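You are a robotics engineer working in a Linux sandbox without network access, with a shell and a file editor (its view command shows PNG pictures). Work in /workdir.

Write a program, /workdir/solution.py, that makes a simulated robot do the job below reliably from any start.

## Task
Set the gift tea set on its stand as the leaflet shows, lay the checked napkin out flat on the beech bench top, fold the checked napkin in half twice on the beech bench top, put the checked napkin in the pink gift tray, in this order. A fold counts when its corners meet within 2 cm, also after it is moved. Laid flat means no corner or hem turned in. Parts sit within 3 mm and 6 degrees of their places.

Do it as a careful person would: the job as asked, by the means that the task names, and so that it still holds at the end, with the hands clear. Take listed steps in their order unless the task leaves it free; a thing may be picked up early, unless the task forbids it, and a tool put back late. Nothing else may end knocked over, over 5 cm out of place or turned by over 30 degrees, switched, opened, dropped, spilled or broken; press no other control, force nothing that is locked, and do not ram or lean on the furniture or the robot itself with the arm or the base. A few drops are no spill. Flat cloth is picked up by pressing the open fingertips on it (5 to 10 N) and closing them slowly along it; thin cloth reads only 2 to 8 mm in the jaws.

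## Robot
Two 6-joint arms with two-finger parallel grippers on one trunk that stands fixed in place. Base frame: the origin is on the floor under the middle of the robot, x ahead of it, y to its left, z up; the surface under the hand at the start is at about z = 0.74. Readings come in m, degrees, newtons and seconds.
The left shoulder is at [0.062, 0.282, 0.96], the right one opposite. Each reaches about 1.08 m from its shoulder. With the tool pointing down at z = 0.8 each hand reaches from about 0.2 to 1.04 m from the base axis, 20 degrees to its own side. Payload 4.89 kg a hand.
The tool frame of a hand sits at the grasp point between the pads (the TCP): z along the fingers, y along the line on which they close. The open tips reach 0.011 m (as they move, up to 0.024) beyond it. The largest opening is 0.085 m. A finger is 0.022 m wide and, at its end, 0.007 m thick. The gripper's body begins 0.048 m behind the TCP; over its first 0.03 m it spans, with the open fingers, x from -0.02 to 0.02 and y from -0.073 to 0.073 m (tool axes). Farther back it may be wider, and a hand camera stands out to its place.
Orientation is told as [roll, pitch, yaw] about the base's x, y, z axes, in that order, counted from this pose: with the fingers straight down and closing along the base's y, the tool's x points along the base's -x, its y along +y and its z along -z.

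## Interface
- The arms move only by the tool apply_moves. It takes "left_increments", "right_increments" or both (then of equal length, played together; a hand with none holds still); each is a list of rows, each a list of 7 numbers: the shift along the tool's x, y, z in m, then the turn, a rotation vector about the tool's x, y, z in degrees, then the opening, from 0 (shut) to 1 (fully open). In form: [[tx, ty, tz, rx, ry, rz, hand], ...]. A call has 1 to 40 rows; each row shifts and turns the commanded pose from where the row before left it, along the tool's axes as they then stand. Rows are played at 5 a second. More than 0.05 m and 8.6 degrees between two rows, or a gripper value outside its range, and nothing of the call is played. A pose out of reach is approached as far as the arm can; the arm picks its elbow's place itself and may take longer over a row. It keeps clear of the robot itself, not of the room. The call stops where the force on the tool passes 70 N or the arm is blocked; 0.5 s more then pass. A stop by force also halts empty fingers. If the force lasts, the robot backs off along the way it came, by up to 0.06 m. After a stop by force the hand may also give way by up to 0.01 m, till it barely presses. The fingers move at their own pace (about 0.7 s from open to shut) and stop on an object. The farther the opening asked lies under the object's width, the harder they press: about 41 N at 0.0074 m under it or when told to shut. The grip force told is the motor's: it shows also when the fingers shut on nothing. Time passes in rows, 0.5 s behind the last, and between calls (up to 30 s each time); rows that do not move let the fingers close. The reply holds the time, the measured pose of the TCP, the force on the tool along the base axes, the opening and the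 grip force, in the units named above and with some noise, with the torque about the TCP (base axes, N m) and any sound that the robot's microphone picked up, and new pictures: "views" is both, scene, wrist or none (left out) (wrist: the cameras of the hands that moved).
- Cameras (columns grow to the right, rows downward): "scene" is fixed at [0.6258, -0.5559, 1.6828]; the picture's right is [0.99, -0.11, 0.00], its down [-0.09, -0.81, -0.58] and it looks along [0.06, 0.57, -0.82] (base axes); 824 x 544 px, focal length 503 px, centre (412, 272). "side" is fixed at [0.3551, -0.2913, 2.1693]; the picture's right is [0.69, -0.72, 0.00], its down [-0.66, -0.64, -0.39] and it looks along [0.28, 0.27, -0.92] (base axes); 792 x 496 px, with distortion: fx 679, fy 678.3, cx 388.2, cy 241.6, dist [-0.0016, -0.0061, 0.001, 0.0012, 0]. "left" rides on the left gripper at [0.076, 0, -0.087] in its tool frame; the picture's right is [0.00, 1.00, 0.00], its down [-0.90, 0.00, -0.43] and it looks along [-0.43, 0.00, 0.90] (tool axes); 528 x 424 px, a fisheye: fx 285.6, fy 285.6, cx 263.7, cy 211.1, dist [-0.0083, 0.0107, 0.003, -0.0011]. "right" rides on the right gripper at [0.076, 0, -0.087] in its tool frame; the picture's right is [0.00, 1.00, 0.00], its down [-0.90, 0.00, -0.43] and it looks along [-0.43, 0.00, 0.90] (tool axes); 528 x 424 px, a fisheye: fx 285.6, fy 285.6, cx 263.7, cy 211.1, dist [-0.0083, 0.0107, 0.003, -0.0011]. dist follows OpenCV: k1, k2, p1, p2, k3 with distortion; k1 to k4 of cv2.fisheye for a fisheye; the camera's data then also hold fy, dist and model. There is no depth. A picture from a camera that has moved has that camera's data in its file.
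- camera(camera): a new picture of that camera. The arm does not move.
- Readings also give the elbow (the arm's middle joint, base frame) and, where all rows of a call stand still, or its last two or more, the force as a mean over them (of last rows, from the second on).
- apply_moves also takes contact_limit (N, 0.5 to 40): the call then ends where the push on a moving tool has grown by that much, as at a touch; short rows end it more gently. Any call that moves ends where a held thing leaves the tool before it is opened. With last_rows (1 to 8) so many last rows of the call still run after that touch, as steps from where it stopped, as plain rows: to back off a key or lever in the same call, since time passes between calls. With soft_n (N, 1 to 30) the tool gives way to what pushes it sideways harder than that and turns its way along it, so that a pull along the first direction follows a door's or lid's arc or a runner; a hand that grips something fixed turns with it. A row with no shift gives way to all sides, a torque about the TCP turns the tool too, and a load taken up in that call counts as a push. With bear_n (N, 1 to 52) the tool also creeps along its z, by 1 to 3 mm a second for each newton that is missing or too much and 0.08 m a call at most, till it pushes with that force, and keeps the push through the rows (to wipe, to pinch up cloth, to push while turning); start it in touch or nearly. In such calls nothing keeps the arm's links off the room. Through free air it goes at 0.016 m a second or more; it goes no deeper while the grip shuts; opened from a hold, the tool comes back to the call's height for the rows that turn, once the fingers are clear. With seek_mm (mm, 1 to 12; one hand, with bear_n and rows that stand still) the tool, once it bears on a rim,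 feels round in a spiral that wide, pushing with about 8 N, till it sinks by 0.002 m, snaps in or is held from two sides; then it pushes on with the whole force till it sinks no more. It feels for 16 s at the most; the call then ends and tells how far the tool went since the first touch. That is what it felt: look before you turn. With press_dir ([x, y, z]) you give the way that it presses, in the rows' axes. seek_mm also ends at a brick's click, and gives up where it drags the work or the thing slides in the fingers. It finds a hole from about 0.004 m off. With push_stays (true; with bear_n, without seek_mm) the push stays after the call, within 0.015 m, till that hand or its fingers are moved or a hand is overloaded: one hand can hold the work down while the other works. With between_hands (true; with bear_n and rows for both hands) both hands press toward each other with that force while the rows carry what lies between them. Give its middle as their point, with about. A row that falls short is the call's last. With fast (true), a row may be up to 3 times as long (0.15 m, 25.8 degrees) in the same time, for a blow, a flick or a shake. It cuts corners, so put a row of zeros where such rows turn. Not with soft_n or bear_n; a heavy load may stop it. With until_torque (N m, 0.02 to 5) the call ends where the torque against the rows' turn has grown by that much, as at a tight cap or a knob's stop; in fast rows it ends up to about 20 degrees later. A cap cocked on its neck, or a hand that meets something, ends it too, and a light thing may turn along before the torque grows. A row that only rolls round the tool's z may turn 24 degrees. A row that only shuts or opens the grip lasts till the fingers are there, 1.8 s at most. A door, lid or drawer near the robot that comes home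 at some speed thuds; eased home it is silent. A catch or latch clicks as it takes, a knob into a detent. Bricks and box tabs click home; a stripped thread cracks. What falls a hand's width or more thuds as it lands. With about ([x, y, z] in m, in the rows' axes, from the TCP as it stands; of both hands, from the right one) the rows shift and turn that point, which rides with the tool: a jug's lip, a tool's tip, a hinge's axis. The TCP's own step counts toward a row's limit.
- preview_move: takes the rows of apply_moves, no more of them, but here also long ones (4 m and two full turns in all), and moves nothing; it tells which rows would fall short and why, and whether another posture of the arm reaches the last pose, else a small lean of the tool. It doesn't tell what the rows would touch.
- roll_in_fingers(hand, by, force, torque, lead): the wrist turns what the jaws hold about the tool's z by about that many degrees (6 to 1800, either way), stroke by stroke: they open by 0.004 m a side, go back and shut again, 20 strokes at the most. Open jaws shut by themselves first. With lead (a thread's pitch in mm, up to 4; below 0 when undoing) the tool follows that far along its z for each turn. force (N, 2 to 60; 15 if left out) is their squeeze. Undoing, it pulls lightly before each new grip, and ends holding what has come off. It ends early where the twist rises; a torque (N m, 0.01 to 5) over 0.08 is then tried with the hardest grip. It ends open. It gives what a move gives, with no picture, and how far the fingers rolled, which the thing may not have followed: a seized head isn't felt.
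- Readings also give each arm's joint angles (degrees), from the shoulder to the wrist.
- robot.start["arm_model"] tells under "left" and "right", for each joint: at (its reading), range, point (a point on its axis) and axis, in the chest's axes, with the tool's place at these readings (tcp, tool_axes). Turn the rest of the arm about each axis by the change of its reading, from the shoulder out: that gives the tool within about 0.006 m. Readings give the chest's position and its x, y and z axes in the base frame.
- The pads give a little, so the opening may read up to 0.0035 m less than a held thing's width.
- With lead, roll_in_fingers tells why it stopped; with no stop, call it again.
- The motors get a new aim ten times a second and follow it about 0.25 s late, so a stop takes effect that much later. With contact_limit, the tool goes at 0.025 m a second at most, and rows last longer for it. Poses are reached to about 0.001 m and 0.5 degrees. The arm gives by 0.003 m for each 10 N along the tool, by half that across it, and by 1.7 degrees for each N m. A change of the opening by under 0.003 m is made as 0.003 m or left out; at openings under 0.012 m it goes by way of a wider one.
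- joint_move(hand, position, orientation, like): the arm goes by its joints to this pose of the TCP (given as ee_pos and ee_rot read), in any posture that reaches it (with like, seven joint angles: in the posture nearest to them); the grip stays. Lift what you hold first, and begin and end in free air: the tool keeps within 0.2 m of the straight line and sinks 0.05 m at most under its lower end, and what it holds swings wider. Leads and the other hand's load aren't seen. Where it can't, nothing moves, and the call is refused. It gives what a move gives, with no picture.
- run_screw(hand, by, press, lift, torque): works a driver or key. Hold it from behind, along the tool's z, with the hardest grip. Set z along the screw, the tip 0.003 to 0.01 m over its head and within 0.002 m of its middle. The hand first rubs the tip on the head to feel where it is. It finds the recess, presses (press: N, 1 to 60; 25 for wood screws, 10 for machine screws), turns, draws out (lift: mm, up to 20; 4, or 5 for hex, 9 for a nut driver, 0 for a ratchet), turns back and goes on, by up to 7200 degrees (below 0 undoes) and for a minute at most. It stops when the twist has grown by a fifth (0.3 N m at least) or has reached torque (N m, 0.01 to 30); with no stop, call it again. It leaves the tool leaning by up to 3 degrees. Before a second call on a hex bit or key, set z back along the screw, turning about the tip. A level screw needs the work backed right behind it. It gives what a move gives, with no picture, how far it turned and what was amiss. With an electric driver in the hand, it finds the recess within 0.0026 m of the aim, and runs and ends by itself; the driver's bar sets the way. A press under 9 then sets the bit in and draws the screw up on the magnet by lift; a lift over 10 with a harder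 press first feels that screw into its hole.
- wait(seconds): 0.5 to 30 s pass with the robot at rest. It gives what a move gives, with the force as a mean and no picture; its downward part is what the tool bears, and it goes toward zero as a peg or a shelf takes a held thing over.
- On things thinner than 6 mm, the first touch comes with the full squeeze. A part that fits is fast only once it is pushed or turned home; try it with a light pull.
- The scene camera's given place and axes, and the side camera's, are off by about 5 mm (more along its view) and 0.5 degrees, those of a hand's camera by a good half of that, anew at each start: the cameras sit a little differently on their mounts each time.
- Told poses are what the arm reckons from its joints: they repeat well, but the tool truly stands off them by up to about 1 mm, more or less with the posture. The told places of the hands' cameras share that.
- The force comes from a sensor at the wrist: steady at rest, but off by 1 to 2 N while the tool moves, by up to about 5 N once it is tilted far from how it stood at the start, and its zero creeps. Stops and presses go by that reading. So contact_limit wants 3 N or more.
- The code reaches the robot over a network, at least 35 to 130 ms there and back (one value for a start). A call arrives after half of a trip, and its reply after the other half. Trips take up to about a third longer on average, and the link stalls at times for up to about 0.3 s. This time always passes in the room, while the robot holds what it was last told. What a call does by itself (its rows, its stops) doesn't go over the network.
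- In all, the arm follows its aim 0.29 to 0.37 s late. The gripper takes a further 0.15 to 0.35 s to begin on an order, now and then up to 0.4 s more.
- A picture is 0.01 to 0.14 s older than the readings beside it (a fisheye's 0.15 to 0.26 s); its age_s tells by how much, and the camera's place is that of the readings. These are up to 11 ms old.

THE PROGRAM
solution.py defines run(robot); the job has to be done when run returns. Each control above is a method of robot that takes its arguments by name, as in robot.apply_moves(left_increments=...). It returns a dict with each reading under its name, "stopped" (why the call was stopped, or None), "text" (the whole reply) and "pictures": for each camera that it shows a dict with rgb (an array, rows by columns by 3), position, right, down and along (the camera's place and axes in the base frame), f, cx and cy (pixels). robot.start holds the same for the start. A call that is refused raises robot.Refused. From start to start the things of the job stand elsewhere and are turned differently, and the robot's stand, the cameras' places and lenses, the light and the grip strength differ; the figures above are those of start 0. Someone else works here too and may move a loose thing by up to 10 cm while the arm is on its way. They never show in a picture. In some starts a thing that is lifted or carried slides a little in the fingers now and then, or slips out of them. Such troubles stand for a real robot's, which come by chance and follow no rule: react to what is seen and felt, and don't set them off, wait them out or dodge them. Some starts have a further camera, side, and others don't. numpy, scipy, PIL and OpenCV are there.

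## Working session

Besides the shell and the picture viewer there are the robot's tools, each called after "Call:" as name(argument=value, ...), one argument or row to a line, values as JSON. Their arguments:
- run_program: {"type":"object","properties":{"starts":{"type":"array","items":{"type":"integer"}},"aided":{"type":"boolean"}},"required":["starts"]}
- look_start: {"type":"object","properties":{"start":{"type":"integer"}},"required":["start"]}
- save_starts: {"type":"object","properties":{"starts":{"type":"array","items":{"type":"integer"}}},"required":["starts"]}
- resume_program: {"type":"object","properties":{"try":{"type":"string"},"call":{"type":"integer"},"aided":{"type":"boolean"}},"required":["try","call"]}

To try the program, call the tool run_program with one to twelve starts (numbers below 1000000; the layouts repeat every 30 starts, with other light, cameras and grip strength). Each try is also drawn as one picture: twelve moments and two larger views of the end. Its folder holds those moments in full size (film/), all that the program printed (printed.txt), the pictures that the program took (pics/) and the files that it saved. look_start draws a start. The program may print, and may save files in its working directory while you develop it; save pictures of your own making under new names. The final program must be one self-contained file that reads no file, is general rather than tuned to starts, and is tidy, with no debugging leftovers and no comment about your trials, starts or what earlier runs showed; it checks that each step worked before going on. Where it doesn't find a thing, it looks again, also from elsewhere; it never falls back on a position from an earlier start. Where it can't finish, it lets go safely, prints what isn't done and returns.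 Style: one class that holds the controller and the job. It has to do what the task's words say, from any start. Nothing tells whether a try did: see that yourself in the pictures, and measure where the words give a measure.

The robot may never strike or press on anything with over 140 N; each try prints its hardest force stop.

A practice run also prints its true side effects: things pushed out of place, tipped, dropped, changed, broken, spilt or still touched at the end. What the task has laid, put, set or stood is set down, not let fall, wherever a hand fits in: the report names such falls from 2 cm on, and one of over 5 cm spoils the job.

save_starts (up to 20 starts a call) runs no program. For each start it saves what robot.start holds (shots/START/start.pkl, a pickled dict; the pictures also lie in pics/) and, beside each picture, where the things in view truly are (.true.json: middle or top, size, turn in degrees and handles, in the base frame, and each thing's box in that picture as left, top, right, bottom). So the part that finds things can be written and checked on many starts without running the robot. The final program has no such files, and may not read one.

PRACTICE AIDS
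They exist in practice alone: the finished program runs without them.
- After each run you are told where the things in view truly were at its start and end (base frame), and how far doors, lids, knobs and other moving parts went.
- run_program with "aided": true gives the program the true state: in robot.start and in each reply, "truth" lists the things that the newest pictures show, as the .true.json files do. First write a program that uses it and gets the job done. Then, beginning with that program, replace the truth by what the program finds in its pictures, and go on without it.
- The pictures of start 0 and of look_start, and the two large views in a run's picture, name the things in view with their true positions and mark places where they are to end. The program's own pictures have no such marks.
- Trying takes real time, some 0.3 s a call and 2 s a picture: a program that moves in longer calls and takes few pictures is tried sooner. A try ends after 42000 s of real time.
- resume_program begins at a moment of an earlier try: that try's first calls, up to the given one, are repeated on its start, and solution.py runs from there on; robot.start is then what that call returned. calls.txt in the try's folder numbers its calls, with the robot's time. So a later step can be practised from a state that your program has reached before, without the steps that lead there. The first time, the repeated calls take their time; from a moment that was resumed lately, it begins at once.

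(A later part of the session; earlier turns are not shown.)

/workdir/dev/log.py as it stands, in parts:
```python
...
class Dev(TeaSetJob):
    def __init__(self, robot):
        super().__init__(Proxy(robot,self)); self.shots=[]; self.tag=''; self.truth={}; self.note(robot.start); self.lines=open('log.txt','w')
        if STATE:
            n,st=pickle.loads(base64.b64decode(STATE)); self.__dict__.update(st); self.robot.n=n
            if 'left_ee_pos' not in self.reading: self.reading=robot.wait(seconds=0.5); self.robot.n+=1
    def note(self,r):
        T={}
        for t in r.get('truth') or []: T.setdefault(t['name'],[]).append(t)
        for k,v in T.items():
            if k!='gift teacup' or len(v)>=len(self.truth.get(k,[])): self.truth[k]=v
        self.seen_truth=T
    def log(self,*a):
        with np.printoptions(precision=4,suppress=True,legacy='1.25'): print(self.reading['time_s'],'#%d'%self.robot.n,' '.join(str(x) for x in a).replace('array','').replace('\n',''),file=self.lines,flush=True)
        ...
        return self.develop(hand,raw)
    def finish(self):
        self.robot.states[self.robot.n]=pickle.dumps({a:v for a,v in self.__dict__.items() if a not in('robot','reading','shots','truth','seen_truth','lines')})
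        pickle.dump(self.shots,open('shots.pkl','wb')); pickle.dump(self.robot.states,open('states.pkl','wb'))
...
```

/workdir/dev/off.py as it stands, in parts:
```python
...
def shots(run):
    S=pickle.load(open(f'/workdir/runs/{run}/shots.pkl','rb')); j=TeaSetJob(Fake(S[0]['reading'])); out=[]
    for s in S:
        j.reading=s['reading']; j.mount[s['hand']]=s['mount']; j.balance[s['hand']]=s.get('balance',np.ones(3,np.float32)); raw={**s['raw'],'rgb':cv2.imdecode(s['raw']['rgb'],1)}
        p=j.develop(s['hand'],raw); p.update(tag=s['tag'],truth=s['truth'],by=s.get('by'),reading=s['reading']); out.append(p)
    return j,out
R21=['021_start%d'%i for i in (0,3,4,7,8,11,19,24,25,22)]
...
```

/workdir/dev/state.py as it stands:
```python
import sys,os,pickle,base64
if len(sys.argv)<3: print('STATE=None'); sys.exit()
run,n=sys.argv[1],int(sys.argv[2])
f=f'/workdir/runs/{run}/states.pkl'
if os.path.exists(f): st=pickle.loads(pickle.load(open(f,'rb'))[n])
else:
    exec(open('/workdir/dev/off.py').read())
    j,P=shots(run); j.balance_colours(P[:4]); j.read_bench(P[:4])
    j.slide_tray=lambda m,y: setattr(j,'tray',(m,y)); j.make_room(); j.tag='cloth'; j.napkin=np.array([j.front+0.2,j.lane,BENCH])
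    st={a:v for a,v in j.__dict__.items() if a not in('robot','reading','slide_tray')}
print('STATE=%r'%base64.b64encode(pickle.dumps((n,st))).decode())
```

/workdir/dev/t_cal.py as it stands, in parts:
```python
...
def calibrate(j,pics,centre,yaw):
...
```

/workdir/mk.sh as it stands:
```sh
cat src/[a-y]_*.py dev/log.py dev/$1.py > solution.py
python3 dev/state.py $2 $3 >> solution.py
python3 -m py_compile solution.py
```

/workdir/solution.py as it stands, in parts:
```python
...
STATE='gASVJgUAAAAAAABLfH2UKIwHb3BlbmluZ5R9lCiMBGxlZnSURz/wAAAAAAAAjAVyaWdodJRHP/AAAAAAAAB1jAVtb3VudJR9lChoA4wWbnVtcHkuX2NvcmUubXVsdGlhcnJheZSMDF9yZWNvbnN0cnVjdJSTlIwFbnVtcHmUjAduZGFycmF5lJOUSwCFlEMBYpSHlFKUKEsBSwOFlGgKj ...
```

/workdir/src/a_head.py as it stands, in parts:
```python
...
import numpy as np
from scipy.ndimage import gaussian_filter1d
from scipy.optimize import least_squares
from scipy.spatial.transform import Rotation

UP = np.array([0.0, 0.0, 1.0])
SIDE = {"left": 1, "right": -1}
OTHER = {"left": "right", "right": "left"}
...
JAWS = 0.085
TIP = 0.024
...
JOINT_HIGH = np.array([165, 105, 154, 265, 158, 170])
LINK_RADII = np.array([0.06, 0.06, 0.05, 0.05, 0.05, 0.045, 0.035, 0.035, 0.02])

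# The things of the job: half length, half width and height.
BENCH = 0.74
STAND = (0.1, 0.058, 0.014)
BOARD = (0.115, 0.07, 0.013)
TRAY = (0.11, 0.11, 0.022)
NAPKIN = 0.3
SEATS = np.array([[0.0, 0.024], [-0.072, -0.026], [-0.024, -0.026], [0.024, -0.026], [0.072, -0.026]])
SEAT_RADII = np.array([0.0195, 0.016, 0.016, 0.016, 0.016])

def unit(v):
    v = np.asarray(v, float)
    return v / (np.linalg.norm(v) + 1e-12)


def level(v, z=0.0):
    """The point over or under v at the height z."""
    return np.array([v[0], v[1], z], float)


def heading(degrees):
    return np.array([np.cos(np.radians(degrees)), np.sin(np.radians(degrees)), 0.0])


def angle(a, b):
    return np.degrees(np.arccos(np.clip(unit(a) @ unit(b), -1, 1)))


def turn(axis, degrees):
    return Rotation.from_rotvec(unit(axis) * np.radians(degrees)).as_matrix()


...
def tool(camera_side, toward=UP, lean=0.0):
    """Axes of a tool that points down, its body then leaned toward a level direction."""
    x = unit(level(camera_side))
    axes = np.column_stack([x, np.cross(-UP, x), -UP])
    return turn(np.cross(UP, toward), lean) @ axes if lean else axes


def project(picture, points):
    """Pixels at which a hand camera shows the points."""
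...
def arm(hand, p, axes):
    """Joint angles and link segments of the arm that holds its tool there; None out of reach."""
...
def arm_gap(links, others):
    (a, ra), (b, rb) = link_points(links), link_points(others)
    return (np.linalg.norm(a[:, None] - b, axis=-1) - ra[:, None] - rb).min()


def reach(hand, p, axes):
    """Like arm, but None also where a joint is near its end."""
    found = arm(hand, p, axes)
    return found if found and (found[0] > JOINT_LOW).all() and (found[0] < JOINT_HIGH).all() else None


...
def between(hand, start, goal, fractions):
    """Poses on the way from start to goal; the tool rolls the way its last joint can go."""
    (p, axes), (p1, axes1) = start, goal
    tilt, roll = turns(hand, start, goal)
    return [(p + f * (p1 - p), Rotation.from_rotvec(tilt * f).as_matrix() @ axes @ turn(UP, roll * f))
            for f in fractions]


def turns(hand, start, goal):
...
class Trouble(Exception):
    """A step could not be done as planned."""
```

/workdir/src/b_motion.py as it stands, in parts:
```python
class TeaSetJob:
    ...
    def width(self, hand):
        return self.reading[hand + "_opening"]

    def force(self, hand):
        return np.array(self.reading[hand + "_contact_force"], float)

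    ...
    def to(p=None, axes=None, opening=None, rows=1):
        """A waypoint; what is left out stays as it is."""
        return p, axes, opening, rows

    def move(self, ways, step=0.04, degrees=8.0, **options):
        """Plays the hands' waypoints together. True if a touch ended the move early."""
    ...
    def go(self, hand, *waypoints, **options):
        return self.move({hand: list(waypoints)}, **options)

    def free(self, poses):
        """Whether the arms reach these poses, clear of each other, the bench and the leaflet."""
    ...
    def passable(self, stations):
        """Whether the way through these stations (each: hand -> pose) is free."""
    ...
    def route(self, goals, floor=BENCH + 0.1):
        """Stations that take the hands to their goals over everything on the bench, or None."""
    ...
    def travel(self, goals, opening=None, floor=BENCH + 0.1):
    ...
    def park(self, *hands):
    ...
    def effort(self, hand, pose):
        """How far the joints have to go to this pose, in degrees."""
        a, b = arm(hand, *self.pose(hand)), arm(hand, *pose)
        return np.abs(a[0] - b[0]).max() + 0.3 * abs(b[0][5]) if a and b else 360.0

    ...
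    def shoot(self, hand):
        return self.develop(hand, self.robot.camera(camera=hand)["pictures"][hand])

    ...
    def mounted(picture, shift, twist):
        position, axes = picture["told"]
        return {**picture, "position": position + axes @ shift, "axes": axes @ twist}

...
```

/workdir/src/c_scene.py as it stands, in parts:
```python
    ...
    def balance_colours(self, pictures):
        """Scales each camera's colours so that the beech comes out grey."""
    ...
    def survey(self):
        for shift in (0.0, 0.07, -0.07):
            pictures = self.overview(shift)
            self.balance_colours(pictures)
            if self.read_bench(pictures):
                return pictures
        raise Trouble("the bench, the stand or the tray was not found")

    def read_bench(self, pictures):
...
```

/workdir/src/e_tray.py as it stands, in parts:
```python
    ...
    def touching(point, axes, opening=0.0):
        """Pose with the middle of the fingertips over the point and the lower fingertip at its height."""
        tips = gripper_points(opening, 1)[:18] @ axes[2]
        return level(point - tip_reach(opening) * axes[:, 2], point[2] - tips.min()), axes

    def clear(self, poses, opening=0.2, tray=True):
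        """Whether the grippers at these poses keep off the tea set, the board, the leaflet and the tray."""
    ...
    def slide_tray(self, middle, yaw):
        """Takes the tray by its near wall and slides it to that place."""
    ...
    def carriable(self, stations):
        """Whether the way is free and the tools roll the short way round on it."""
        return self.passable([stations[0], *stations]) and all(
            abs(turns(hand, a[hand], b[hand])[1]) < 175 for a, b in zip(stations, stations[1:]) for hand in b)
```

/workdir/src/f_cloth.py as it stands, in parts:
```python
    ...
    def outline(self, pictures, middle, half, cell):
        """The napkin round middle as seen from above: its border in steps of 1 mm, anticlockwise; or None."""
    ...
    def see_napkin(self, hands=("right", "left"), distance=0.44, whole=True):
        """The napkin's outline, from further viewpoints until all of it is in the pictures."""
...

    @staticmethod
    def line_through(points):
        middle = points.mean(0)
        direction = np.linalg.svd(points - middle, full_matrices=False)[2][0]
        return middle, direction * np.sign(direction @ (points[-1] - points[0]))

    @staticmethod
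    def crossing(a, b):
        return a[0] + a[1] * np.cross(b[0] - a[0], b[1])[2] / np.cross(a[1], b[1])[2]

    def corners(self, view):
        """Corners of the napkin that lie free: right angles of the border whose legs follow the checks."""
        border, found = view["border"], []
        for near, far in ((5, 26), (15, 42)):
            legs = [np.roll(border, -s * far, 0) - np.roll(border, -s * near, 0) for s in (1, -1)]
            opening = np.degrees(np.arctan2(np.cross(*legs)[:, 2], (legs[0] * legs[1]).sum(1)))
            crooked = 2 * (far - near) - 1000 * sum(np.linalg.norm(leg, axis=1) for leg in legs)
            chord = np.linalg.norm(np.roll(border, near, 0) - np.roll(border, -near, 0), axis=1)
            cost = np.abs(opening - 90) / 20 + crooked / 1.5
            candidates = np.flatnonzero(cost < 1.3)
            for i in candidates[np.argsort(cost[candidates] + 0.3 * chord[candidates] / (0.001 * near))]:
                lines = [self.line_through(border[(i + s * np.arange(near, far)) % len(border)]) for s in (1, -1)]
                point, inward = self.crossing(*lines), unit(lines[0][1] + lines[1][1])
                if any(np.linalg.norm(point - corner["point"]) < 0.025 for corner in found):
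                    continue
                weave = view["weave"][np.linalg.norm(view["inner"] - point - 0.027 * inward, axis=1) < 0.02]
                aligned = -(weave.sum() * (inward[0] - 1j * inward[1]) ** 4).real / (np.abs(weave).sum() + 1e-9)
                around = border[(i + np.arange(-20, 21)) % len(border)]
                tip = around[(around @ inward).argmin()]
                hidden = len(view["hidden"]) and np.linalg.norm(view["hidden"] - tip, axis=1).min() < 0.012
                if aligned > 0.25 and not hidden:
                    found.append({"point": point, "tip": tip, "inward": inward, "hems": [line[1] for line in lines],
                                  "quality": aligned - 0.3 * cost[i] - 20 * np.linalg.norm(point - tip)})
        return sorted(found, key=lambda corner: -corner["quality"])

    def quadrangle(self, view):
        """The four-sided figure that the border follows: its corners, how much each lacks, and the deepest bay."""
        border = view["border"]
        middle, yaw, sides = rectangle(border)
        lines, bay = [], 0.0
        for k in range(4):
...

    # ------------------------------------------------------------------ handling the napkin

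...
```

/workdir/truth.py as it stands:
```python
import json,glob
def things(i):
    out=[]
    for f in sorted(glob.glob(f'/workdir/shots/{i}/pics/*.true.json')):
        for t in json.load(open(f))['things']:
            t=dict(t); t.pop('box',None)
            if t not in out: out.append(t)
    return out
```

```bash
cd /workdir && cat dev/sim.py && python3 - <<'EOF'
s=open('src/a_head.py').read()
s=s.replace("from scipy.ndimage import gaussian_filter1d\nfrom scipy.optimize import least_squares\n","from scipy.ndimage import gaussian_filter1d, map_coordinates\nfrom scipy.optimize import least_squares, minimize\n")
s=s.replace("LINK_RADII = np.array([0.06, 0.06, 0.05, 0.05, 0.05, 0.045, 0.035, 0.035, 0.02])\n","""LINK_RADII = np.array([0.06, 0.06, 0.05, 0.05, 0.05, 0.045, 0.035, 0.035, 0.02])
PAD_EDGES = np.array([[[12.4, 42.6, -21.3], [12.4, 42.6, 1.7]], [[8.9, 43.1, 10.7], [8.9, 47.6, 10.7]],
                      [[-4.6, 42.6, 10.7], [6.4, 42.6, 10.7]]]) / 1000
""")
s=s.replace("SEATS = np.array([[0.0, 0.024], [-0.072, -0.026], [-0.024, -0.026], [0.024, -0.026], [0.072, -0.026]])\nSEAT_RADII = np.array([0.0195, 0.016, 0.016, 0.016, 0.016])",
"SEATS = np.array([[0.0, 0.0245], [-0.072, -0.0315], [-0.024, -0.0315], [0.024, -0.0315], [0.072, -0.0315]])\nSEAT_RADII = np.array([0.0194, 0.0157, 0.0157, 0.0157, 0.0157])")
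s=s.replace("NAPKIN = 0.3\n","NAPKIN = 0.297\nGATHER = 0.036\n")
open('src/a_head.py','w').write(s)
s=open('src/b_motion.py').read()
s=s.replace('''    @staticmethod
    def viewpoint(''','''    def calibrate(self, pictures):
        """Finds where a camera truly sits from the edges of the open fingers in its pictures."""
        first = pictures[0]
        p, axes = first["tool"]
        shade = np.mean([np.log(cv2.GaussianBlur(picture["rgb"][..., 0], (0, 0), 0.8) + 4) for picture in pictures], 0)
        edges = np.linspace(PAD_EDGES[:, 0], PAD_EDGES[:, 1], 12)
        points = p + np.stack([edges, edges * [1, -1, 1]]) @ axes.T
        along = np.diff(project(first, points[:, [0, -1]]), axis=1)
        across = along[..., ::-1] * [1, -1] / np.linalg.norm(along, axis=-1, keepdims=True)
        across *= np.array([[-1, 1, 1], [1, -1, -1]])[:, None, :, None]

        def dullness(millimetres):
            pixels = project(self.mounted(first, np.array(millimetres) / 1000, np.eye(3)), points)
            light, dark = (map_coordinates(shade, (pixels + s * across).T[::-1], order=1) for s in (1, -1))
            return -np.sqrt(np.maximum((light - dark).mean(1), 0)).sum()

        rough = min(itertools.product(range(-9, 10), range(-9, 10), range(-12, 13, 2)), key=dullness)
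        fine = minimize(dullness, rough, method="Nelder-Mead", options={"initial_simplex": rough + np.eye(4, 3)})
        self.mount[first["hand"]] = (fine.x / 1000, np.eye(3))
        for picture in pictures:
            picture.update(self.mounted(picture, *self.mount[first["hand"]]))

    @staticmethod
    def viewpoint(''')
open('src/b_motion.py','w').write(s)
s=open('src/c_scene.py').read()
s=s.replace('''            self.balance_colours(pictures)
            if self.read''','''            self.balance_colours(pictures)
            for hand in SIDE:
                self.calibrate([picture for picture in pictures if picture["hand"] == hand])
            if self.read''')
open('src/c_scene.py','w').write(s)

s=open('src/f_cloth.py').read()
head=s[:s.index("    # ------------------------------------------------------------------ handling the napkin")]
new='''    @staticmethod
    def border_spots(view):
        """Points at which the border sticks out, in the form of corners."""
        border = view["border"]
        ahead, behind = np.roll(border, -18, 0) - border, np.roll(border, 18, 0) - border
        sharpness = np.cross(ahead, behind)[:, 2] / 0.018 ** 2
        spots = []
        for i in np.argsort(-sharpness):
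            if sharpness[i] > -0.1 and all(np.linalg.norm(border[i] - spot["tip"]) > 0.04 for spot in spots):
                spots.append({"point": border[i], "tip": border[i], "inward": unit(np.cross(UP, ahead[i] - behind[i])),
                              "hems": [unit(ahead[i]), unit(behind[i])], "quality": 0.3 * sharpness[i] - 1})
        return spots

    # ------------------------------------------------------------------ handling the napkin

    def pinch_poses(self, spot, axes, gather=GATHER):
        """Poses above the spot, with the fingers down astride the napkin's border, and with them shut."""
        half = gather / 2 + 0.003
        down = self.touching(level(spot["tip"] + (gather - half) * spot["inward"], BENCH + 0.004), axes, 2 * half / JAWS)
        return (down[0] + 0.08 * UP, axes), down, (down[0] + 0.7 * half * spot["inward"], axes)

    def pinch_ways(self, hand, spot, leans=(0, 20, -20)):
        """Tool axes with which that hand can pinch there."""
        sides = [s * np.cross(UP, spot["inward"]) for s in (1, -1)]
        ways = [tool(side, side, lean) for lean in leans for side in sides]
        return [axes for axes in ways if all(reach(hand, *pose) for pose in self.pinch_poses(spot, axes))
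                and self.clear({hand: self.pinch_poses(spot, axes)[1]}, 0.5)]

    def pinch(self, grips, gather=GATHER, stray=0.02):
        """Pinches the napkin (hand -> spot, axes); the inner finger stays where it is set down."""
        self.travel({hand: self.pinch_poses(*grip, gather)[0] for hand, grip in grips.items()},
                    (gather + 0.006) / JAWS, BENCH + 0.08)
        poses = {}
        for hand, (spot, axes) in grips.items():
            view = self.outline([self.shoot(hand)], spot["tip"], 0.07, 0.0007)
            offsets = view["border"] - spot["tip"] if view else np.ones((1, 3))
            offsets = offsets[np.linalg.norm(offsets, axis=1) < 0.025]
            outermost = offsets @ spot["inward"] + 0.4 * np.abs(offsets @ np.cross(UP, spot["inward"]))
            if len(offsets) < 10 or np.linalg.norm(offsets[outermost.argmin()]) > stray:
                raise Trouble("the napkin is not where it was seen")
            self.log('offset',hand,offsets[outermost.argmin()])
            poses[hand] = self.pinch_poses({**spot, "tip": spot["tip"] + offsets[outermost.argmin()]}, axes, gather)
        self.move({hand: [self.to(down[0] + 0.02 * UP), self.to(*down, rows=2)] for hand, (_, down, _) in poses.items()}, 0.03)
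        self.move({hand: [self.to(rows=4), self.to(self.pose(hand)[0] + shut[0] - down[0], opening=0.12, rows=4), self.to(opening=0)]
                   for hand, (_, down, shut) in poses.items()}, bear_n=7)
        self.move({hand: [self.to(self.pose(hand)[0] + 0.015 * UP, rows=2)] for hand in grips})
        self.log('pinched',{h:(self.width(h),self.reading[h+'_gripper_force']) for h in grips})
        if not all(self.holds_cloth(hand) for hand in grips):
            raise Trouble("a pinch came up empty")

    def holds_cloth(self, hand):
        return self.opening[hand] < 0.05 and self.width(hand) > 0.0007

    def follow(self, stations, step=0.03):
        self.move({hand: [self.to(*station[hand]) for station in stations] for hand in stations[0]}, step)

    def let_go(self, hands):
        """Lifts the upper finger of each leaning hand off the cloth and draws the lower one out from under it."""
        ways = {}
        for hand in hands:
            p, axes = self.pose(hand)
            p, back = p + 0.015 * np.sign(axes[2, 1]) * axes[:, 1], -unit(level(axes[:, 2]))
            ways[hand] = [self.to(level(self.pose(hand)[0], p[2]), opening=0.1), self.to(p, opening=0.35, rows=2), self.to(rows=3),
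                          self.to(p + 0.045 * back + 0.003 * UP, rows=4), self.to(p + 0.055 * back + 0.05 * UP, rows=2)]
        self.move(ways)

    def put_down(self):
        """Brings whatever cloth the hands still hold back onto the bench and lets go of it there."""
        holders = [hand for hand in SIDE if self.holds_cloth(hand)]
        if holders and max(self.pose(hand)[0][2] for hand in holders) > BENCH + 0.07:
            if len(holders) == 1:
                self.go(OTHER[holders[0]], self.to(opening=0.4), self.to(rows=3))
                self.park(OTHER[holders[0]])
            self.napkin = np.array([self.front + 0.2, self.lane, BENCH])
            places = {hand: self.napkin + [0.1, 0.1 * SIDE[hand] * (len(holders) - 1), 0.035] for hand in holders}
            self.move({hand: [self.to(level(places[hand], BENCH + 0.22), tool(self.pose(hand)[1][:, 0])), self.to(places[hand])]
                       for hand in holders}, 0.03)
        low = [hand for hand in SIDE if self.opening[hand] < 0.3 or self.pose(hand)[0][2] < BENCH + 0.06]
        if low:
            self.move({hand: [self.to(self.pose(hand)[0] + 0.01 * UP), self.to(opening=0.6), self.to(rows=3),
                              self.to(self.pose(hand)[0] + 0.06 * UP, rows=3)] for hand in low})

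    def draw_out(self, spots):
        """The right hand lifts the napkin by one of these spots and trails it along the bench."""
        back = heading(270)
        path = ((0.0, 0.4), (0.03, 0.35), (0.1, 0.24), (0.2, 0.1), (0.27, 0.035), (0.3, 0.008))
        self.park("left")
        for spot, x, top in itertools.product(spots, (0.2, 0.14), (0.4, 0.34)):
            start = np.array([self.front + x, max(self.lane + 0.03, self.right_edge + 0.39), BENCH])
            for axes in self.pinch_ways("right", spot):
                above, _, shut = self.pinch_poses(spot, axes)
                side = np.sign(axes[:, 1] @ spot["inward"]) * heading(0)
                stations = [(shut[0] + 0.05 * UP, axes), (np.array([shut[0][0], start[1] - 0.08, BENCH + 0.2]), tool(axes[:, 0]))]
                stations += [self.touching(start + d * back + min(z, top) * UP, tool(side, back, 40)) for d, z in path]
                stations = [{"right": pose} for pose in stations]
                if self.passable([stations[0], *stations]) and self.route({"right": above}, BENCH + 0.08):
                    self.log('draw',spot['tip'],spot['quality'])
                    self.pinch({"right": (spot, axes)})
                    self.follow(stations, 0.04)
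                    self.let_go(["right"])
                    self.napkin = start + 0.11 * back
                    return
        raise Trouble("the napkin is out of reach")

    def spread_stations(self, sides, gap, style):
        """Stations of both hands as they hang the napkin before the bench's edge and draw it onto the top."""
        hang_bearing, hang_lean, diagonal, lean = style

        def station(x, z, share):
            poses = {}
            for hand, side in sides.items():
                s, roll = SIDE[hand], diagonal * share
                axes = tool(side * heading(s * (90 + roll)), heading(s * (hang_bearing + share * (diagonal - hang_bearing))),
                            hang_lean + share * (lean - hang_lean))
                poses[hand] = self.touching(np.array([self.front + x, self.lane + s * gap / 2, BENCH + z]), axes)
            return poses

        return [station(*step) for step in ((0.12, 0.31, 0), (-0.05, 0.31, 0), (-0.05, 0.2, 0), (0.03, 0.17, 0), (0.14, 0.1, 0.3),
                                            (0.24, 0.035, 0.75), (0.305, 0.008, 1), (0.325, 0.005, 1))]

    def plan_spread(self, grips, sides):
        """Stations from these pinches up into the air, the style of spreading and the hands' gap; or None."""
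        poses = {hand: self.pinch_poses(*grip)[2] for hand, grip in grips.items()}
        tips = {hand: p + TIP * axes[:, 2] for hand, (p, axes) in poses.items()}
        across, middle = level(tips["left"] - tips["right"]), (tips["left"] + tips["right"]) / 2
        gap = min(np.linalg.norm(across), 0.22)
        middle = np.array([np.clip(middle[0], self.front + 0.12, self.front + 0.3), self.lane - 0.02, BENCH + 0.22])
        rise = [{hand: (p + 0.04 * UP, axes) for hand, (p, axes) in poses.items()}, {}]
        for hand, side in sides.items():
            out = SIDE[hand] * unit(across)
            rise[1][hand] = self.touching(middle + out * gap / 2, tool(side * out, out, 20))
        if not self.free(poses) or not self.carriable(rise):
            return None
        for end, hang in itertools.product(((45, 45), (30, 42), (45, 32), (15, 35), (60, 35)), ((90, 30), (45, 35), (10, 30))):
            stations = self.spread_stations(sides, 0.25, hang + end)
            if self.clear(stations[-1]) and self.carriable(rise[1:] + stations):
                return rise, hang + end, gap
        return None

    def spread(self, sides, rise, style, gap):
        """With the napkin in both hands: pulls it straight between them and lays it out."""
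        self.follow(rise + self.spread_stations(sides, gap, style)[:1], 0.04)
        pulls = []
        for gap in (gap, *np.arange(gap + 0.01, 0.272, 0.008)):
            self.follow(self.spread_stations(sides, gap, style)[:1])
            self.move({hand: [self.to(rows=4)] for hand in SIDE})
            pulls.append((self.force("right") - self.force("left"))[1] / 2)
            if pulls[-1] - np.median(pulls) > 1.0:
                break
        self.log('gap',gap,np.array(pulls),style,sides)
        stations = self.spread_stations(sides, gap - 0.004, style)
        self.follow(stations[1:3], 0.035)
        self.follow(stations[3:], 0.025)
        self.let_go(SIDE)
        self.napkin = np.array([self.front + 0.2, self.lane, BENCH])

    def spread_by_pair(self, spots):
        """Spreads the napkin from the two spots most likely joined by a hem. False if no pair is in reach."""
        pairs = []
        for a, b in itertools.permutations(spots, 2):
            across = a["point"] - b["point"]
            hems = {hand: min(spot["hems"], key=lambda hem: angle(hem, -SIDE[hand] * across)) for hand, spot in zip(SIDE, (a, b))}
            stray = max(angle(hems["left"], -across), angle(hems["right"], across))
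            if 0.17 < np.linalg.norm(across) < 0.315 and stray < 45 and unit(across)[1] > -0.35:
                turns_over = np.sign(np.cross(a["inward"] + b["inward"], across)[2])
                rank = a["quality"] + b["quality"] - stray / 40 + 0.3 * turns_over + 0.3 * unit(across)[1]
                pairs.append((rank, {"left": a, "right": b}, hems))
        for rank, pair, hems in sorted(pairs, key=lambda entry: -entry[0])[:12]:
            for both in itertools.product(*(self.pinch_ways(hand, pair[hand]) for hand in SIDE)):
                grips = {hand: (pair[hand], axes) for hand, axes in zip(SIDE, both)}
                sides = {hand: -np.sign(grips[hand][1][:, 0] @ hems[hand]) for hand in SIDE}
                plan = self.plan_spread(grips, sides)
                if plan:
                    self.log('pair',rank,[(c['tip'],round(c['quality'],2)) for c in pair.values()])
                    self.pinch(grips)
                    self.spread(sides, *plan)
                    return True
        return False

    def settle(self, corner, inward, turned=0.0):
        """Strokes a curled corner outward with the open fingers, then bends its crease back with half a pinch."""
        opening, ways = 0.034 / JAWS, []
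        for hand, side, lean in itertools.product(SIDE, (1, -1), (0, 20, -20)):
            axes = tool(side * np.cross(UP, inward), np.cross(UP, inward), lean)
            poses = [self.touching(level(corner + (0.017 + d) * inward, BENCH + z), axes, opening)
                     for d, z in ((0.03 + 2 * turned, 0.04), (0.03 + 2 * turned, 0.005), (0.01, 0.005))]
            if all(reach(hand, *pose) for pose in poses) and self.clear({hand: poses[2]}, opening):
                ways.append((self.effort(hand, poses[0]) + 5 * abs(lean), hand, poses))
        if not ways:
            raise Trouble("a corner of the napkin is out of reach")
        _, hand, poses = min(ways, key=lambda way: way[0])
        self.travel({hand: poses[0]}, opening, BENCH + 0.05)
        self.go(hand, self.to(*poses[1], rows=3), self.to(*poses[2]), step=0.008)
        self.go(hand, self.to(rows=5), self.to(self.pose(hand)[0] + 0.0055 * inward, opening=opening - 0.011 / JAWS, rows=2),
                self.to(rows=3), bear_n=7)
        self.go(hand, self.to(self.pose(hand)[0] + 0.04 * UP, rows=4))

    def settle_corners(self, shape, which):
        points = shape["points"]
        for i in which:
            self.settle(points[i], self.corner_of(points, i)["inward"], min(shape["lack"][i], 0.04))

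    @staticmethod
    def corner_of(points, i):
        return {"tip": points[i], "inward": unit(unit(points[i - 1] - points[i]) + unit(points[(i + 1) % 4] - points[i]))}

    def lay_out(self):
        """Gets the napkin to lie flat, and returns its four corners."""
        strokes, stalled, best = 0, 0, 0.0
        for attempt in range(30):
            try:
                view = self.see_napkin()
                shape = self.quadrangle(view)
                self.log('area',view['area']/0.09,shape)
                if shape and shape["bay"] < 0.012 and np.abs(shape["sides"] - NAPKIN).max() < 0.018 and shape["lack"].max() < 0.04:
                    curled = shape["lack"] > 0.007
                    if strokes == 0:
                        curled |= shape["points"][:, 0] > shape["points"][:, 0].mean()
                    if not curled.any():
                        return shape["points"]
                    if strokes < 3:
                        strokes += 1
                        self.settle_corners(shape, np.flatnonzero(curled))
                        continue
                strokes, stalled, best = 0, 0 if view["area"] > best else stalled + 1, max(best, 1.1 * view["area"])
                corners = self.corners(view)
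                spots = corners + [spot for spot in self.border_spots(view)
                                   if all(np.linalg.norm(spot["tip"] - corner["tip"]) > 0.04 for corner in corners)]
                if (stalled >= 3 and view["area"] < 0.06) or not self.spread_by_pair(spots):
                    stalled, best = 0, 0.0
                    self.draw_out(spots[attempt % 2:])
            except Trouble as trouble:
                self.log('TROUBLE',trouble)
                self.put_down()
        raise Trouble("the napkin could not be laid flat")

    def make_room(self):
        """Chooses the strip of bench for the napkin and slides the tray out of it."""
        ends = [place[0][1] - np.abs(turn(UP, place[1])[1, :2]) @ size[:2] for place, size in ((self.stand, STAND), (self.board, BOARD))]
        self.lane = min(ends[0] - 0.235, ends[1] - 0.22, 0.0)
        self.slide_tray(np.array([self.front + 0.565, self.right_edge + 0.135, BENCH]), 0.0)

    # ------------------------------------------------------------------ folding the napkin

    def plan_fold(self, points, edge):
        """Grips and stations that carry the corners of that edge over onto the opposite ones; or None."""
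        moves = [(self.corner_of(points, a), self.corner_of(points, b % 4)) for a, b in ((edge, edge + 3), ((edge + 1) % 4, edge + 2))]
        plans = []
        for order, lean in itertools.product((moves, moves[::-1]), (45, 35)):
            ways = []
            for hand, (spot, target) in zip(SIDE, order):
                ways.append([])
                for axes in self.pinch_ways(hand, spot, (0, 15, -15, 30, -30)):
                    out, start = -target["inward"], self.pinch_poses(spot, axes)[2]
                    end = tool(np.sign(axes[:, 1] @ spot["inward"]) * np.cross(UP, out), out, lean)
                    a, b = spot["tip"] + GATHER * spot["inward"], target["tip"] - self.LANDING * out
                    arc = np.radians(np.linspace(0, 180, 9)[1:])
                    turned = between(hand, start, (b, end), np.minimum(arc / 2.7, 1))
                    poses = [self.touching(level(a + (b - a) * (1 - np.cos(t)) / 2, BENCH + 0.008 + 0.32 * np.linalg.norm(b - a) * np.sin(t)), pose[1])
                             for t, pose in zip(arc, turned)]
                    if all(reach(hand, *pose) for pose in poses) and self.clear({hand: poses[-1]}) and abs(turns(hand, start, poses[-1])[1]) < 150:
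                        ways[-1].append(((spot, axes), [self.pinch_poses(spot, axes)[1]] + poses))
            for both in itertools.product(*ways):
                cost = sum(angle(grip[1][:, 2], -UP) for grip, _ in both) + 3 * (45 - lean)
                plans.append((cost, dict(zip(SIDE, (grip for grip, _ in both))), [dict(zip(SIDE, pair)) for pair in zip(both[0][1], both[1][1])]))
        for cost, grips, stations in sorted(plans, key=lambda plan: plan[0]):
            if self.passable([{hand: self.pinch_poses(*grip)[0] for hand, grip in grips.items()}] * 2 + stations):
                return cost, grips, stations[1:]
        return None

    LANDING = 0.032
'''
open('src/f_cloth.py','w').write(head+new)
EOF
cat > dev/t_fold.py <<'EOF'
exec(open('dev/off.py').read())
import time
for run in R21:
    j,P=shots(run); j.balance_colours(P[:4]); j.read_bench(P[:4])
    j.slide_tray=lambda m,y: setattr(j,'tray',(m,y)); j.make_room()
    def rect(x0,x1,y0,y1): return np.array([[j.front+x,j.lane+y,BENCH] for x,y in ((x0,y1),(x0,y0),(x1,y0),(x1,y1))])
    out=[];t=time.time()
    for name,r,e in (('N',rect(.05,.347,-.148,.148),0),('R',rect(.05,.347,-.148,.148),1),('F',rect(.05,.347,-.148,.148),2),('L',rect(.05,.347,-.148,.148),3),
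        ('N>R',rect(.2,.347,-.148,.148),1),('N>L',rect(.2,.347,-.148,.148),3),('L>N',rect(.05,.347,-.148,0),0),('L>F',rect(.05,.347,-.148,0),2),('R>N',rect(.05,.347,0,.148),0),('F>R',rect(.05,.2,-.148,.148),1),('F>L',rect(.05,.2,-.148,.148),3)):
        p=j.plan_fold(r,e); out.append('%s:%s'%(name,round(p[0]) if p else '-'))
    print(run,round(j.front,2),round(j.lane,2),' '.join(out),round(time.time()-t))
EOF
python3 dev/t_fold.py
```

```text
# kinematic dry run: a robot that only moves, and shows the saved pictures of a run
exec(open('dev/off.py').read())
class Dry:
    class Refused(Exception): pass
    def __init__(s,reading): s.start=dict(reading); s.r=dict(reading); s.r['stopped']=None
    def apply_moves(s,**k):
        for h in SIDE:
            if h+'_increments' in k:
                p=np.array(s.r[h+'_ee_pos']); A=Rotation.from_euler('xyz',s.r[h+'_ee_rot'],degrees=True).as_matrix()@np.diag([-1.,1,-1])
                for row in k[h+'_increments']:
                    assert np.linalg.norm(row[:3])<=0.05 and np.linalg.norm(row[3:6])<=8.6
                    p=p+A@row[:3]; A=A@Rotation.from_rotvec(row[3:6],degrees=True).as_matrix()
                    if not arm(h,p,A): print('UNREACH',h,p)
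                s.r[h+'_ee_pos']=p; s.r[h+'_ee_rot']=Rotation.from_matrix(A@np.diag([-1.,1,-1])).as_euler('xyz',degrees=True); s.r[h+'_opening']=max(0.002,row[6]*0.085)
        return dict(s.r)
021_start0 0.44 -0.04 N:0 R:- F:0 L:30 N>R:- N>L:- L>N:30 L>F:30 R>N:30 F>R:- F>L:45 3
021_start3 0.34 -0.04 N:0 R:0 F:- L:30 N>R:- N>L:60 L>N:30 L>F:- R>N:30 F>R:45 F>L:45 4
021_start4 0.39 -0.1 N:0 R:- F:- L:- N>R:- N>L:60 L>N:30 L>F:- R>N:30 F>R:45 F>L:45 3
021_start7 0.44 0.0 N:0 R:0 F:0 L:0 N>R:- N>L:- L>N:30 L>F:30 R>N:30 F>R:45 F>L:45 4
021_start8 0.39 -0.06 N:0 R:15 F:0 L:30 N>R:- N>L:60 L>N:30 L>F:30 R>N:30 F>R:- F>L:45 3
021_start11 0.44 -0.01 N:0 R:15 F:0 L:30 N>R:- N>L:- L>N:30 L>F:30 R>N:30 F>R:- F>L:45 3
021_start19 0.29 -0.17 N:45 R:- F:- L:- N>R:- N>L:- L>N:60 L>F:- R>N:30 F>R:- F>L:- 3
021_start24 0.44 -0.03 N:0 R:- F:0 L:30 N>R:- N>L:- L>N:30 L>F:30 R>N:30 F>R:45 F>L:45 3
021_start25 0.39 -0.02 N:0 R:0 F:0 L:0 N>R:- N>L:60 L>N:30 L>F:30 R>N:30 F>R:- F>L:45 4
021_start22 0.29 -0.14 N:0 R:0 F:- L:- N>R:60 N>L:60 L>N:30 L>F:- R>N:30 F>R:45 F>L:- 4
```

```bash
cd /workdir && cat > dev/t_fold2.py <<'EOF'
exec(open('dev/off.py').read())
import collections
for run in [R21[i] for i in (0,2,6,9)]:
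    j,P=shots(run); j.balance_colours(P[:4]); j.read_bench(P[:4])
    j.slide_tray=lambda m,y: setattr(j,'tray',(m,y)); j.make_room()
    def rect(x0,x1,y0,y1): return np.array([[j.front+x,j.lane+y,BENCH] for x,y in ((x0,y1),(x0,y0),(x1,y0),(x1,y1))])
    for name,r,e in (('R',rect(.05,.347,-.148,.148),1),('L',rect(.05,.347,-.148,.148),3)):
        C=[]
        def passable(st):
            g=[arm_gap(arm('left',*s['left'])[1],arm('right',*s['right'])[1]) for s in st]
            C.append((round(min(g),3),int(np.argmin(g)),'Lfar' if st[0]['left'][0][0]>st[0]['right'][0][0] else 'Rfar')); return False
        j.passable=passable
        j.plan_fold(r,e); print(run,name,round(j.front,2),round(j.lane,2),len(C),[sorted([c for c in C if c[2]==k])[-1:] for k in ('Lfar','Rfar')])
        for i in (e,(e+1)%4):
            print('   ',r[i][:2].round(2),{h:len(j.pinch_ways(h,j.corner_of(r,i),(0,15,-15,30,-30))) for h in SIDE})
EOF
python3 dev/t_fold2.py
```

```text
021_start0 R 0.44 -0.04 0 [[], []]
    [ 0.49 -0.19] {'left': 5, 'right': 10}
    [ 0.79 -0.19] {'left': 0, 'right': 10}
021_start0 L 0.44 -0.04 56 [[], [(np.float64(0.029), 9, 'Rfar')]]
    [0.79 0.11] {'left': 8, 'right': 8}
    [0.49 0.11] {'left': 7, 'right': 4}
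021_start4 R 0.39 -0.1 0 [[], []]
    [ 0.44 -0.25] {'left': 5, 'right': 10}
    [ 0.73 -0.25] {'left': 0, 'right': 10}
021_start4 L 0.39 -0.1 80 [[], [(np.float64(0.012), 9, 'Rfar')]]
    [0.73 0.05] {'left': 10, 'right': 10}
    [0.44 0.05] {'left': 8, 'right': 4}
021_start19 R 0.29 -0.17 0 [[], []]
    [ 0.34 -0.32] {'left': 8, 'right': 4}
    [ 0.64 -0.32] {'left': 0, 'right': 10}
021_start19 L 0.29 -0.17 35 [[], [(np.float64(-0.042), 9, 'Rfar')]]
    [ 0.64 -0.03] {'left': 10, 'right': 10}
    [ 0.34 -0.03] {'left': 7, 'right': 5}
021_start22 R 0.29 -0.14 101 [[(np.float64(0.097), 9, 'Lfar')], [(np.float64(0.076), 0, 'Rfar')]]
    [ 0.34 -0.28] {'left': 8, 'right': 6}
    [ 0.64 -0.28] {'left': 8, 'right': 10}
021_start22 L 0.29 -0.14 100 [[], [(np.float64(-0.036), 9, 'Rfar')]]
    [0.64 0.01] {'left': 10, 'right': 10}
    [0.34 0.01] {'left': 10, 'right': 5}
```

```bash
cd /workdir && python3 - <<'EOF'
s=open('src/f_cloth.py').read()
a=s.index("    def plan_fold(")
s=s[:a]+'''    def fold_arc(self, hand, spot, axes, target, end):
        """Poses that carry a pinched corner over in an arc; the part in the fingers unrolls onto the target."""
        a, b = spot["tip"] + GATHER * spot["inward"], target["tip"] + self.LANDING * target["inward"]
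        arc = np.radians(np.linspace(0, 180, 9)[1:])
        turned = between(hand, self.pinch_poses(spot, axes)[2], self.touching(b, end), np.minimum(arc / 2.7, 1))
        return [self.touching(level(a + (b - a) * (1 - np.cos(t)) / 2, BENCH + 0.008 + 0.32 * np.linalg.norm(b - a) * np.sin(t)), pose[1])
                for t, pose in zip(arc, turned)]

    def landing_ways(self, hand, target, outer):
        """Costs and poses of a hand that leans out over the target corner with that finger (1 or -1) below."""
        out, point = -target["inward"], level(target["tip"] + self.LANDING * target["inward"], BENCH + 0.008)
        ways = [(2 * (45 - lean) + abs(tilt), self.touching(point, turn(out, tilt) @ tool(outer * np.cross(UP, out), out, lean)))
                for lean in (45, 32, 20) for tilt in (0, 15, -15, 30, -30)]
        return [(cost, pose) for cost, pose in ways if reach(hand, *pose) and self.clear({hand: pose})]

    def plan_fold(self, points, edge):
        """Cost, grips and stations that carry the corners of that edge over onto the opposite ones; or None."""
        moves = [(self.corner_of(points, a), self.corner_of(points, b % 4)) for a, b in ((edge, edge + 3), ((edge + 1) % 4, edge + 2))]
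        plans = []
        for order, fingers in itertools.product((moves, moves[::-1]), itertools.product((1, -1), repeat=2)):
            starts, ends = [], []
            for hand, (spot, target), finger in zip(SIDE, order, fingers):
                starts.append([(angle(axes[:, 2], -UP), self.pinch_poses(spot, axes)[1])
                               for axes in self.pinch_ways(hand, spot, (0, 15, -15, 30, -30)) if finger * axes[:, 1] @ spot["inward"] > 0])
                ends.append(self.landing_ways(hand, target, finger))
            pairs = [sorted(((a[0] + b[0], {"left": a[1], "right": b[1]}) for a, b in itertools.product(*ways)), key=lambda pair: pair[0])
                     for ways in (starts, ends)]
            pairs = [list(itertools.islice((pair for pair in ways if self.free(pair[1])), 5)) for ways in pairs]
            plans += [(a[0] + b[0], order, a[1], b[1]) for a, b in itertools.product(*pairs)]
        for cost, order, start, end in sorted(plans, key=lambda plan: plan[0]):
            grips = {hand: (spot, start[hand][1]) for hand, (spot, _) in zip(SIDE, order)}
            arcs = [self.fold_arc(hand, *grips[hand], target, end[hand][1]) for hand, (_, target) in zip(SIDE, order)]
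            stations = [dict(zip(SIDE, pair)) for pair in zip(*arcs)]
            if all(abs(turns(hand, start[hand], end[hand])[1]) < 150 for hand in SIDE) and self.carriable([start] + stations):
                return cost, grips, stations
        return None

    LANDING = 0.032
'''
open('src/f_cloth.py','w').write(s)
EOF
python3 dev/t_fold.py
```

```text
021_start0 0.44 -0.04 N:0 R:- F:0 L:15 N>R:- N>L:60 L>N:30 L>F:30 R>N:30 F>R:60 F>L:45 5
021_start3 0.34 -0.04 N:0 R:0 F:50 L:- N>R:75 N>L:45 L>N:30 L>F:80 R>N:30 F>R:45 F>L:45 7
021_start4 0.39 -0.1 N:0 R:50 F:26 L:- N>R:110 N>L:45 L>N:30 L>F:56 R>N:30 F>R:45 F>L:45 6
021_start7 0.44 0.0 N:0 R:0 F:0 L:0 N>R:- N>L:- L>N:30 L>F:30 R>N:30 F>R:45 F>L:45 5
021_start8 0.39 -0.06 N:0 R:15 F:0 L:15 N>R:- N>L:45 L>N:30 L>F:30 R>N:30 F>R:45 F>L:45 6
021_start11 0.44 -0.01 N:0 R:15 F:0 L:15 N>R:- N>L:- L>N:30 L>F:30 R>N:30 F>R:45 F>L:45 5
021_start19 0.29 -0.17 N:30 R:15 F:95 L:106 N>R:75 N>L:- L>N:45 L>F:110 R>N:30 F>R:60 F>L:- 6
021_start24 0.44 -0.03 N:0 R:- F:0 L:15 N>R:- N>L:60 L>N:30 L>F:30 R>N:30 F>R:45 F>L:45 5
021_start25 0.39 -0.02 N:0 R:0 F:0 L:0 N>R:60 N>L:45 L>N:30 L>F:30 R>N:30 F>R:45 F>L:45 6
021_start22 0.29 -0.14 N:0 R:0 F:80 L:80 N>R:45 N>L:45 L>N:30 L>F:110 R>N:30 F>R:45 F>L:- 6
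```

```bash
cd /workdir && nproc && cat > dev/t_fold3.py <<'EOF'
exec(open('dev/off.py').read())
from multiprocessing import Pool
j,P=shots(R21[0]); j.balance_colours(P[:4]); j.read_bench(P[:4]); j.leaflet=None
far=(np.array([3,3,BENCH]),0.); j.stand=j.board=j.tray=far
def f(a):
    x,l,name=a
    def rect(x0,x1,y0,y1): return np.array([[x+u,l+v,BENCH] for u,v in ((x0,y1),(x0,y0),(x1,y0),(x1,y1))])
    r,e={'N':(rect(0,.297,-.148,.148),0),'R':(rect(0,.297,-.148,.148),1),'L':(rect(0,.297,-.148,.148),3),'F':(rect(0,.297,-.148,.148),2),'N>R':(rect(.15,.297,-.148,.148),1),'N>L':(rect(.15,.297,-.148,.148),3),'R>N':(rect(0,.297,0,.148),0),'L>N':(rect(0,.297,-.148,0),0)}[name]
    p=j.plan_fold(r,e); return '%4s'%(round(p[0]) if p else '-')
X=(0.32,0.36,0.40,0.44,0.48,0.52); L=np.arange(0.02,-0.23,-0.03)
with Pool(8) as pool:
  for names in (('N','N>L','N>R'),('R','R>N','L')):
    print('x    ',' | '.join('%-36s'%n for n in names)); print('     ',' | '.join([''.join('%4d'%round(100*l) for l in L)]*3))
    for x in X: print('%.2f '%x,' | '.join(''.join(pool.map(f,[(x,l,n) for l in L])) for n in names))
EOF
time python3 dev/t_fold3.py; python3 - <<'EOF'
import sys; sys.path.insert(0,'/workdir')
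from truth import things
import numpy as np
for i in range(30):
    T=things(i); T={t['name']:t for t in T} if isinstance(T,list) else T
    g=lambda n:T[n][0] if isinstance(T[n],list) else T[n]
    b=g('beech bench top'); s=g('tea set stand'); bo=g('board of tea things'); y=np.radians(s['yaw'])
    e=s['centre'][1]-abs(np.sin(y))*0.1-abs(np.cos(y))*0.058
    print('(%d f%.2f re%.2f lane%.2f)'%(i,b['top'][0]-0.39,b['top'][1]-0.625,min(e-0.235,bo['centre'][1]-0.115-0.22)),end=' ')
EOF
```

```text
2
x     N                                    | N>L                                  | N>R                                 
         2  -1  -4  -7 -10 -13 -16 -19 -22 |    2  -1  -4  -7 -10 -13 -16 -19 -22 |    2  -1  -4  -7 -10 -13 -16 -19 -22
0.32     0   0   0   0   0   0  15  15  15 |   45  45  45  45  45  45  45  60  60 |   45  45  45  45  45  45  45  45  45
0.36     0   0   0   0   0   0   0   0   0 |   45  45  45  45  45  45  45  60  60 |   45  45  45  45  45  45  45  45  45
0.40     0   0   0   0   0   0   0   0   0 |   45  45  45  45  45  45  60  60  75 |   45  45  45  45  45  71  71   -  60
0.44     0   0   0   0   0   0   0   0   0 |   45  45  45  45  45  45  60  75  75 |   45  45  45   - 110   -   -  71  71
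0.48     0   0   0   0   0   0   0   0  15 |    -  60   -   -   -  60  60  75 101 |   60   -   -   -   -   - 110   -   -
0.52     0   0   0   0  15  15  15  15  15 |    -   -   -   -  60  60  75 101 101 |    -   -   -   -   -   -   -   - 125
x     R                                    | R>N                                  | L                                   
         2  -1  -4  -7 -10 -13 -16 -19 -22 |    2  -1  -4  -7 -10 -13 -16 -19 -22 |    2  -1  -4  -7 -10 -13 -16 -19 -22
0.32    50  26   0   0   0   0   0   0   0 |   30  30  30  30  30  30  30  30  30 |   15  41  50  65   -  80   - 115   -
0.36    26   0   0   0   0   0   0   0   0 |   30  30  30  30  30  30  30  30  30 |    0  15   -  50  56  76  80  91   -
0.40     0   0   0   0   0  26  26  15   0 |   30  30  30  30  30  30  30  30  30 |    0   0  15   -  50  56  67   -  91
0.44     0   0   0  50  50  41  26  26  26 |   30  30  30  30  30  30  30  30  30 |    0   0  15  15   -  41   -  50   -
0.48     0   0   -   -  65  50  50  41  26 |   30  30  30  30  30  30  30  30  45 |   15   0  15  15  26   -  41  56   -
0.52    60   -   -   -   -  80  65  50  50 |   45  45  45  30  45  45  45  45  45 |    -   -  15  15  30  30  41  56  71
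(0 f0.44 re-0.38 lane-0.04) 
real	1m24.903s
user	2m36.744s
sys	0m0.243s
Traceback (most recent call last):
  File "<stdin>", line 7, in <module>
  File "<stdin>", line 6, in <lambda>
KeyError: 'board of tea things'
```

```bash
cd /workdir && python3 - <<'EOF'
s=open('src/f_cloth.py').read()
s=s.replace('''    LANDING = 0.032
''','''    @staticmethod
    def halved(points, edge):
        """The corners after a fold of that edge."""
        points = points.copy()
        for a, b in ((edge, edge + 3), ((edge + 1) % 4, edge + 2)):
            points[a] = (points[a] + points[b % 4]) / 2
        return points

    def choose_folds(self, points):
        """The edge to fold first so that the arms have it easiest with both folds, or None."""
        costs = {}
        for edge in range(4):
            first = self.plan_fold(points, edge)
            seconds = [self.plan_fold(self.halved(points, edge), (edge + k) % 4) for k in (1, 3)] if first else []
            if any(seconds):
                costs[edge] = first[0] + min(second[0] for second in seconds if second)
        self.log('costs',costs)
        return min(costs, key=costs.get, default=None)

    def fold(self, points, edges):
        """Folds the handiest of these edges onto the opposite one and returns it."""
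        plans = [(plan, edge) for edge in edges for plan in [self.plan_fold(points, edge)] if plan]
        if not plans:
            raise Trouble("the arms do not reach for the fold")
        (_, grips, stations), edge = min(plans, key=lambda entry: entry[0][0])
        self.pinch(grips, stray=0.012)
        self.follow(stations, 0.02)
        self.let_go(SIDE)
        self.napkin = self.halved(points, edge).mean(0)
        return edge

    LANDING = 0.032
''')
open('src/f_cloth.py','w').write(s)
s=open('dev/state.py').read()
s=s.replace("j.balance_colours(P[:4]); j.read_bench(P[:4])","j.balance_colours(P[:4]); [j.calibrate([p for p in P[:4] if p['hand']==h]) for h in SIDE]; j.read_bench(P[:4])")
open('dev/state.py','w').write(s)
s=open('dev/log.py').read()
s=s.replace("self.robot.n+=1\n    def note","self.robot.n+=1\n            self.opening={h:float(min(1,self.width(h)/JAWS)) if self.width(h)>0.004 else 0.0 for h in SIDE}\n    def note")
s=s.replace("    def finish(self):","""    def nap(self,label):
        self.note(self.robot.camera(camera='scene')); nap=self.seen_truth.get('checked napkin')
        if nap:
            C=np.array(nap[0]['own_corners']); D=sorted(round(1000*np.linalg.norm(a-b)) for a,b in itertools.combinations(C,2))
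            self.log('NAP',label,[[round(1000*o[0]),round(1000*o[1]),round(1000*o[2]-740)] for o in C],D,nap[0]['lies_open'])
    def finish(self):""")
open('dev/log.py','w').write(s)
EOF
cat > dev/m4.py <<'EOF'
def main(j):
    if not STATE: j.survey(); j.park('left'); j.make_room()
    j.tag='cloth'
    P=j.lay_out(); j.log('flat',P)
    e=j.choose_folds(P); edges=[e]
    for n in range(2):
        e=j.fold(P,edges); j.nap('released')
        j.see_napkin()
        for i in (e+2,e+3):
            j.settle(P[i%4],j.corner_of(P,i%4)['inward'],0.012); j.nap('settled')
        v=j.see_napkin(); sh=j.quadrangle(v); j.log('shape',sh); H=j.halved(P,e)
        P=np.array([sh['points'][np.linalg.norm(sh['points']-h,axis=1).argmin()] for h in H]); edges=[(e+1)%4,(e+3)%4]
EOF
sh mk.sh m4
```

```text
(no output)
```

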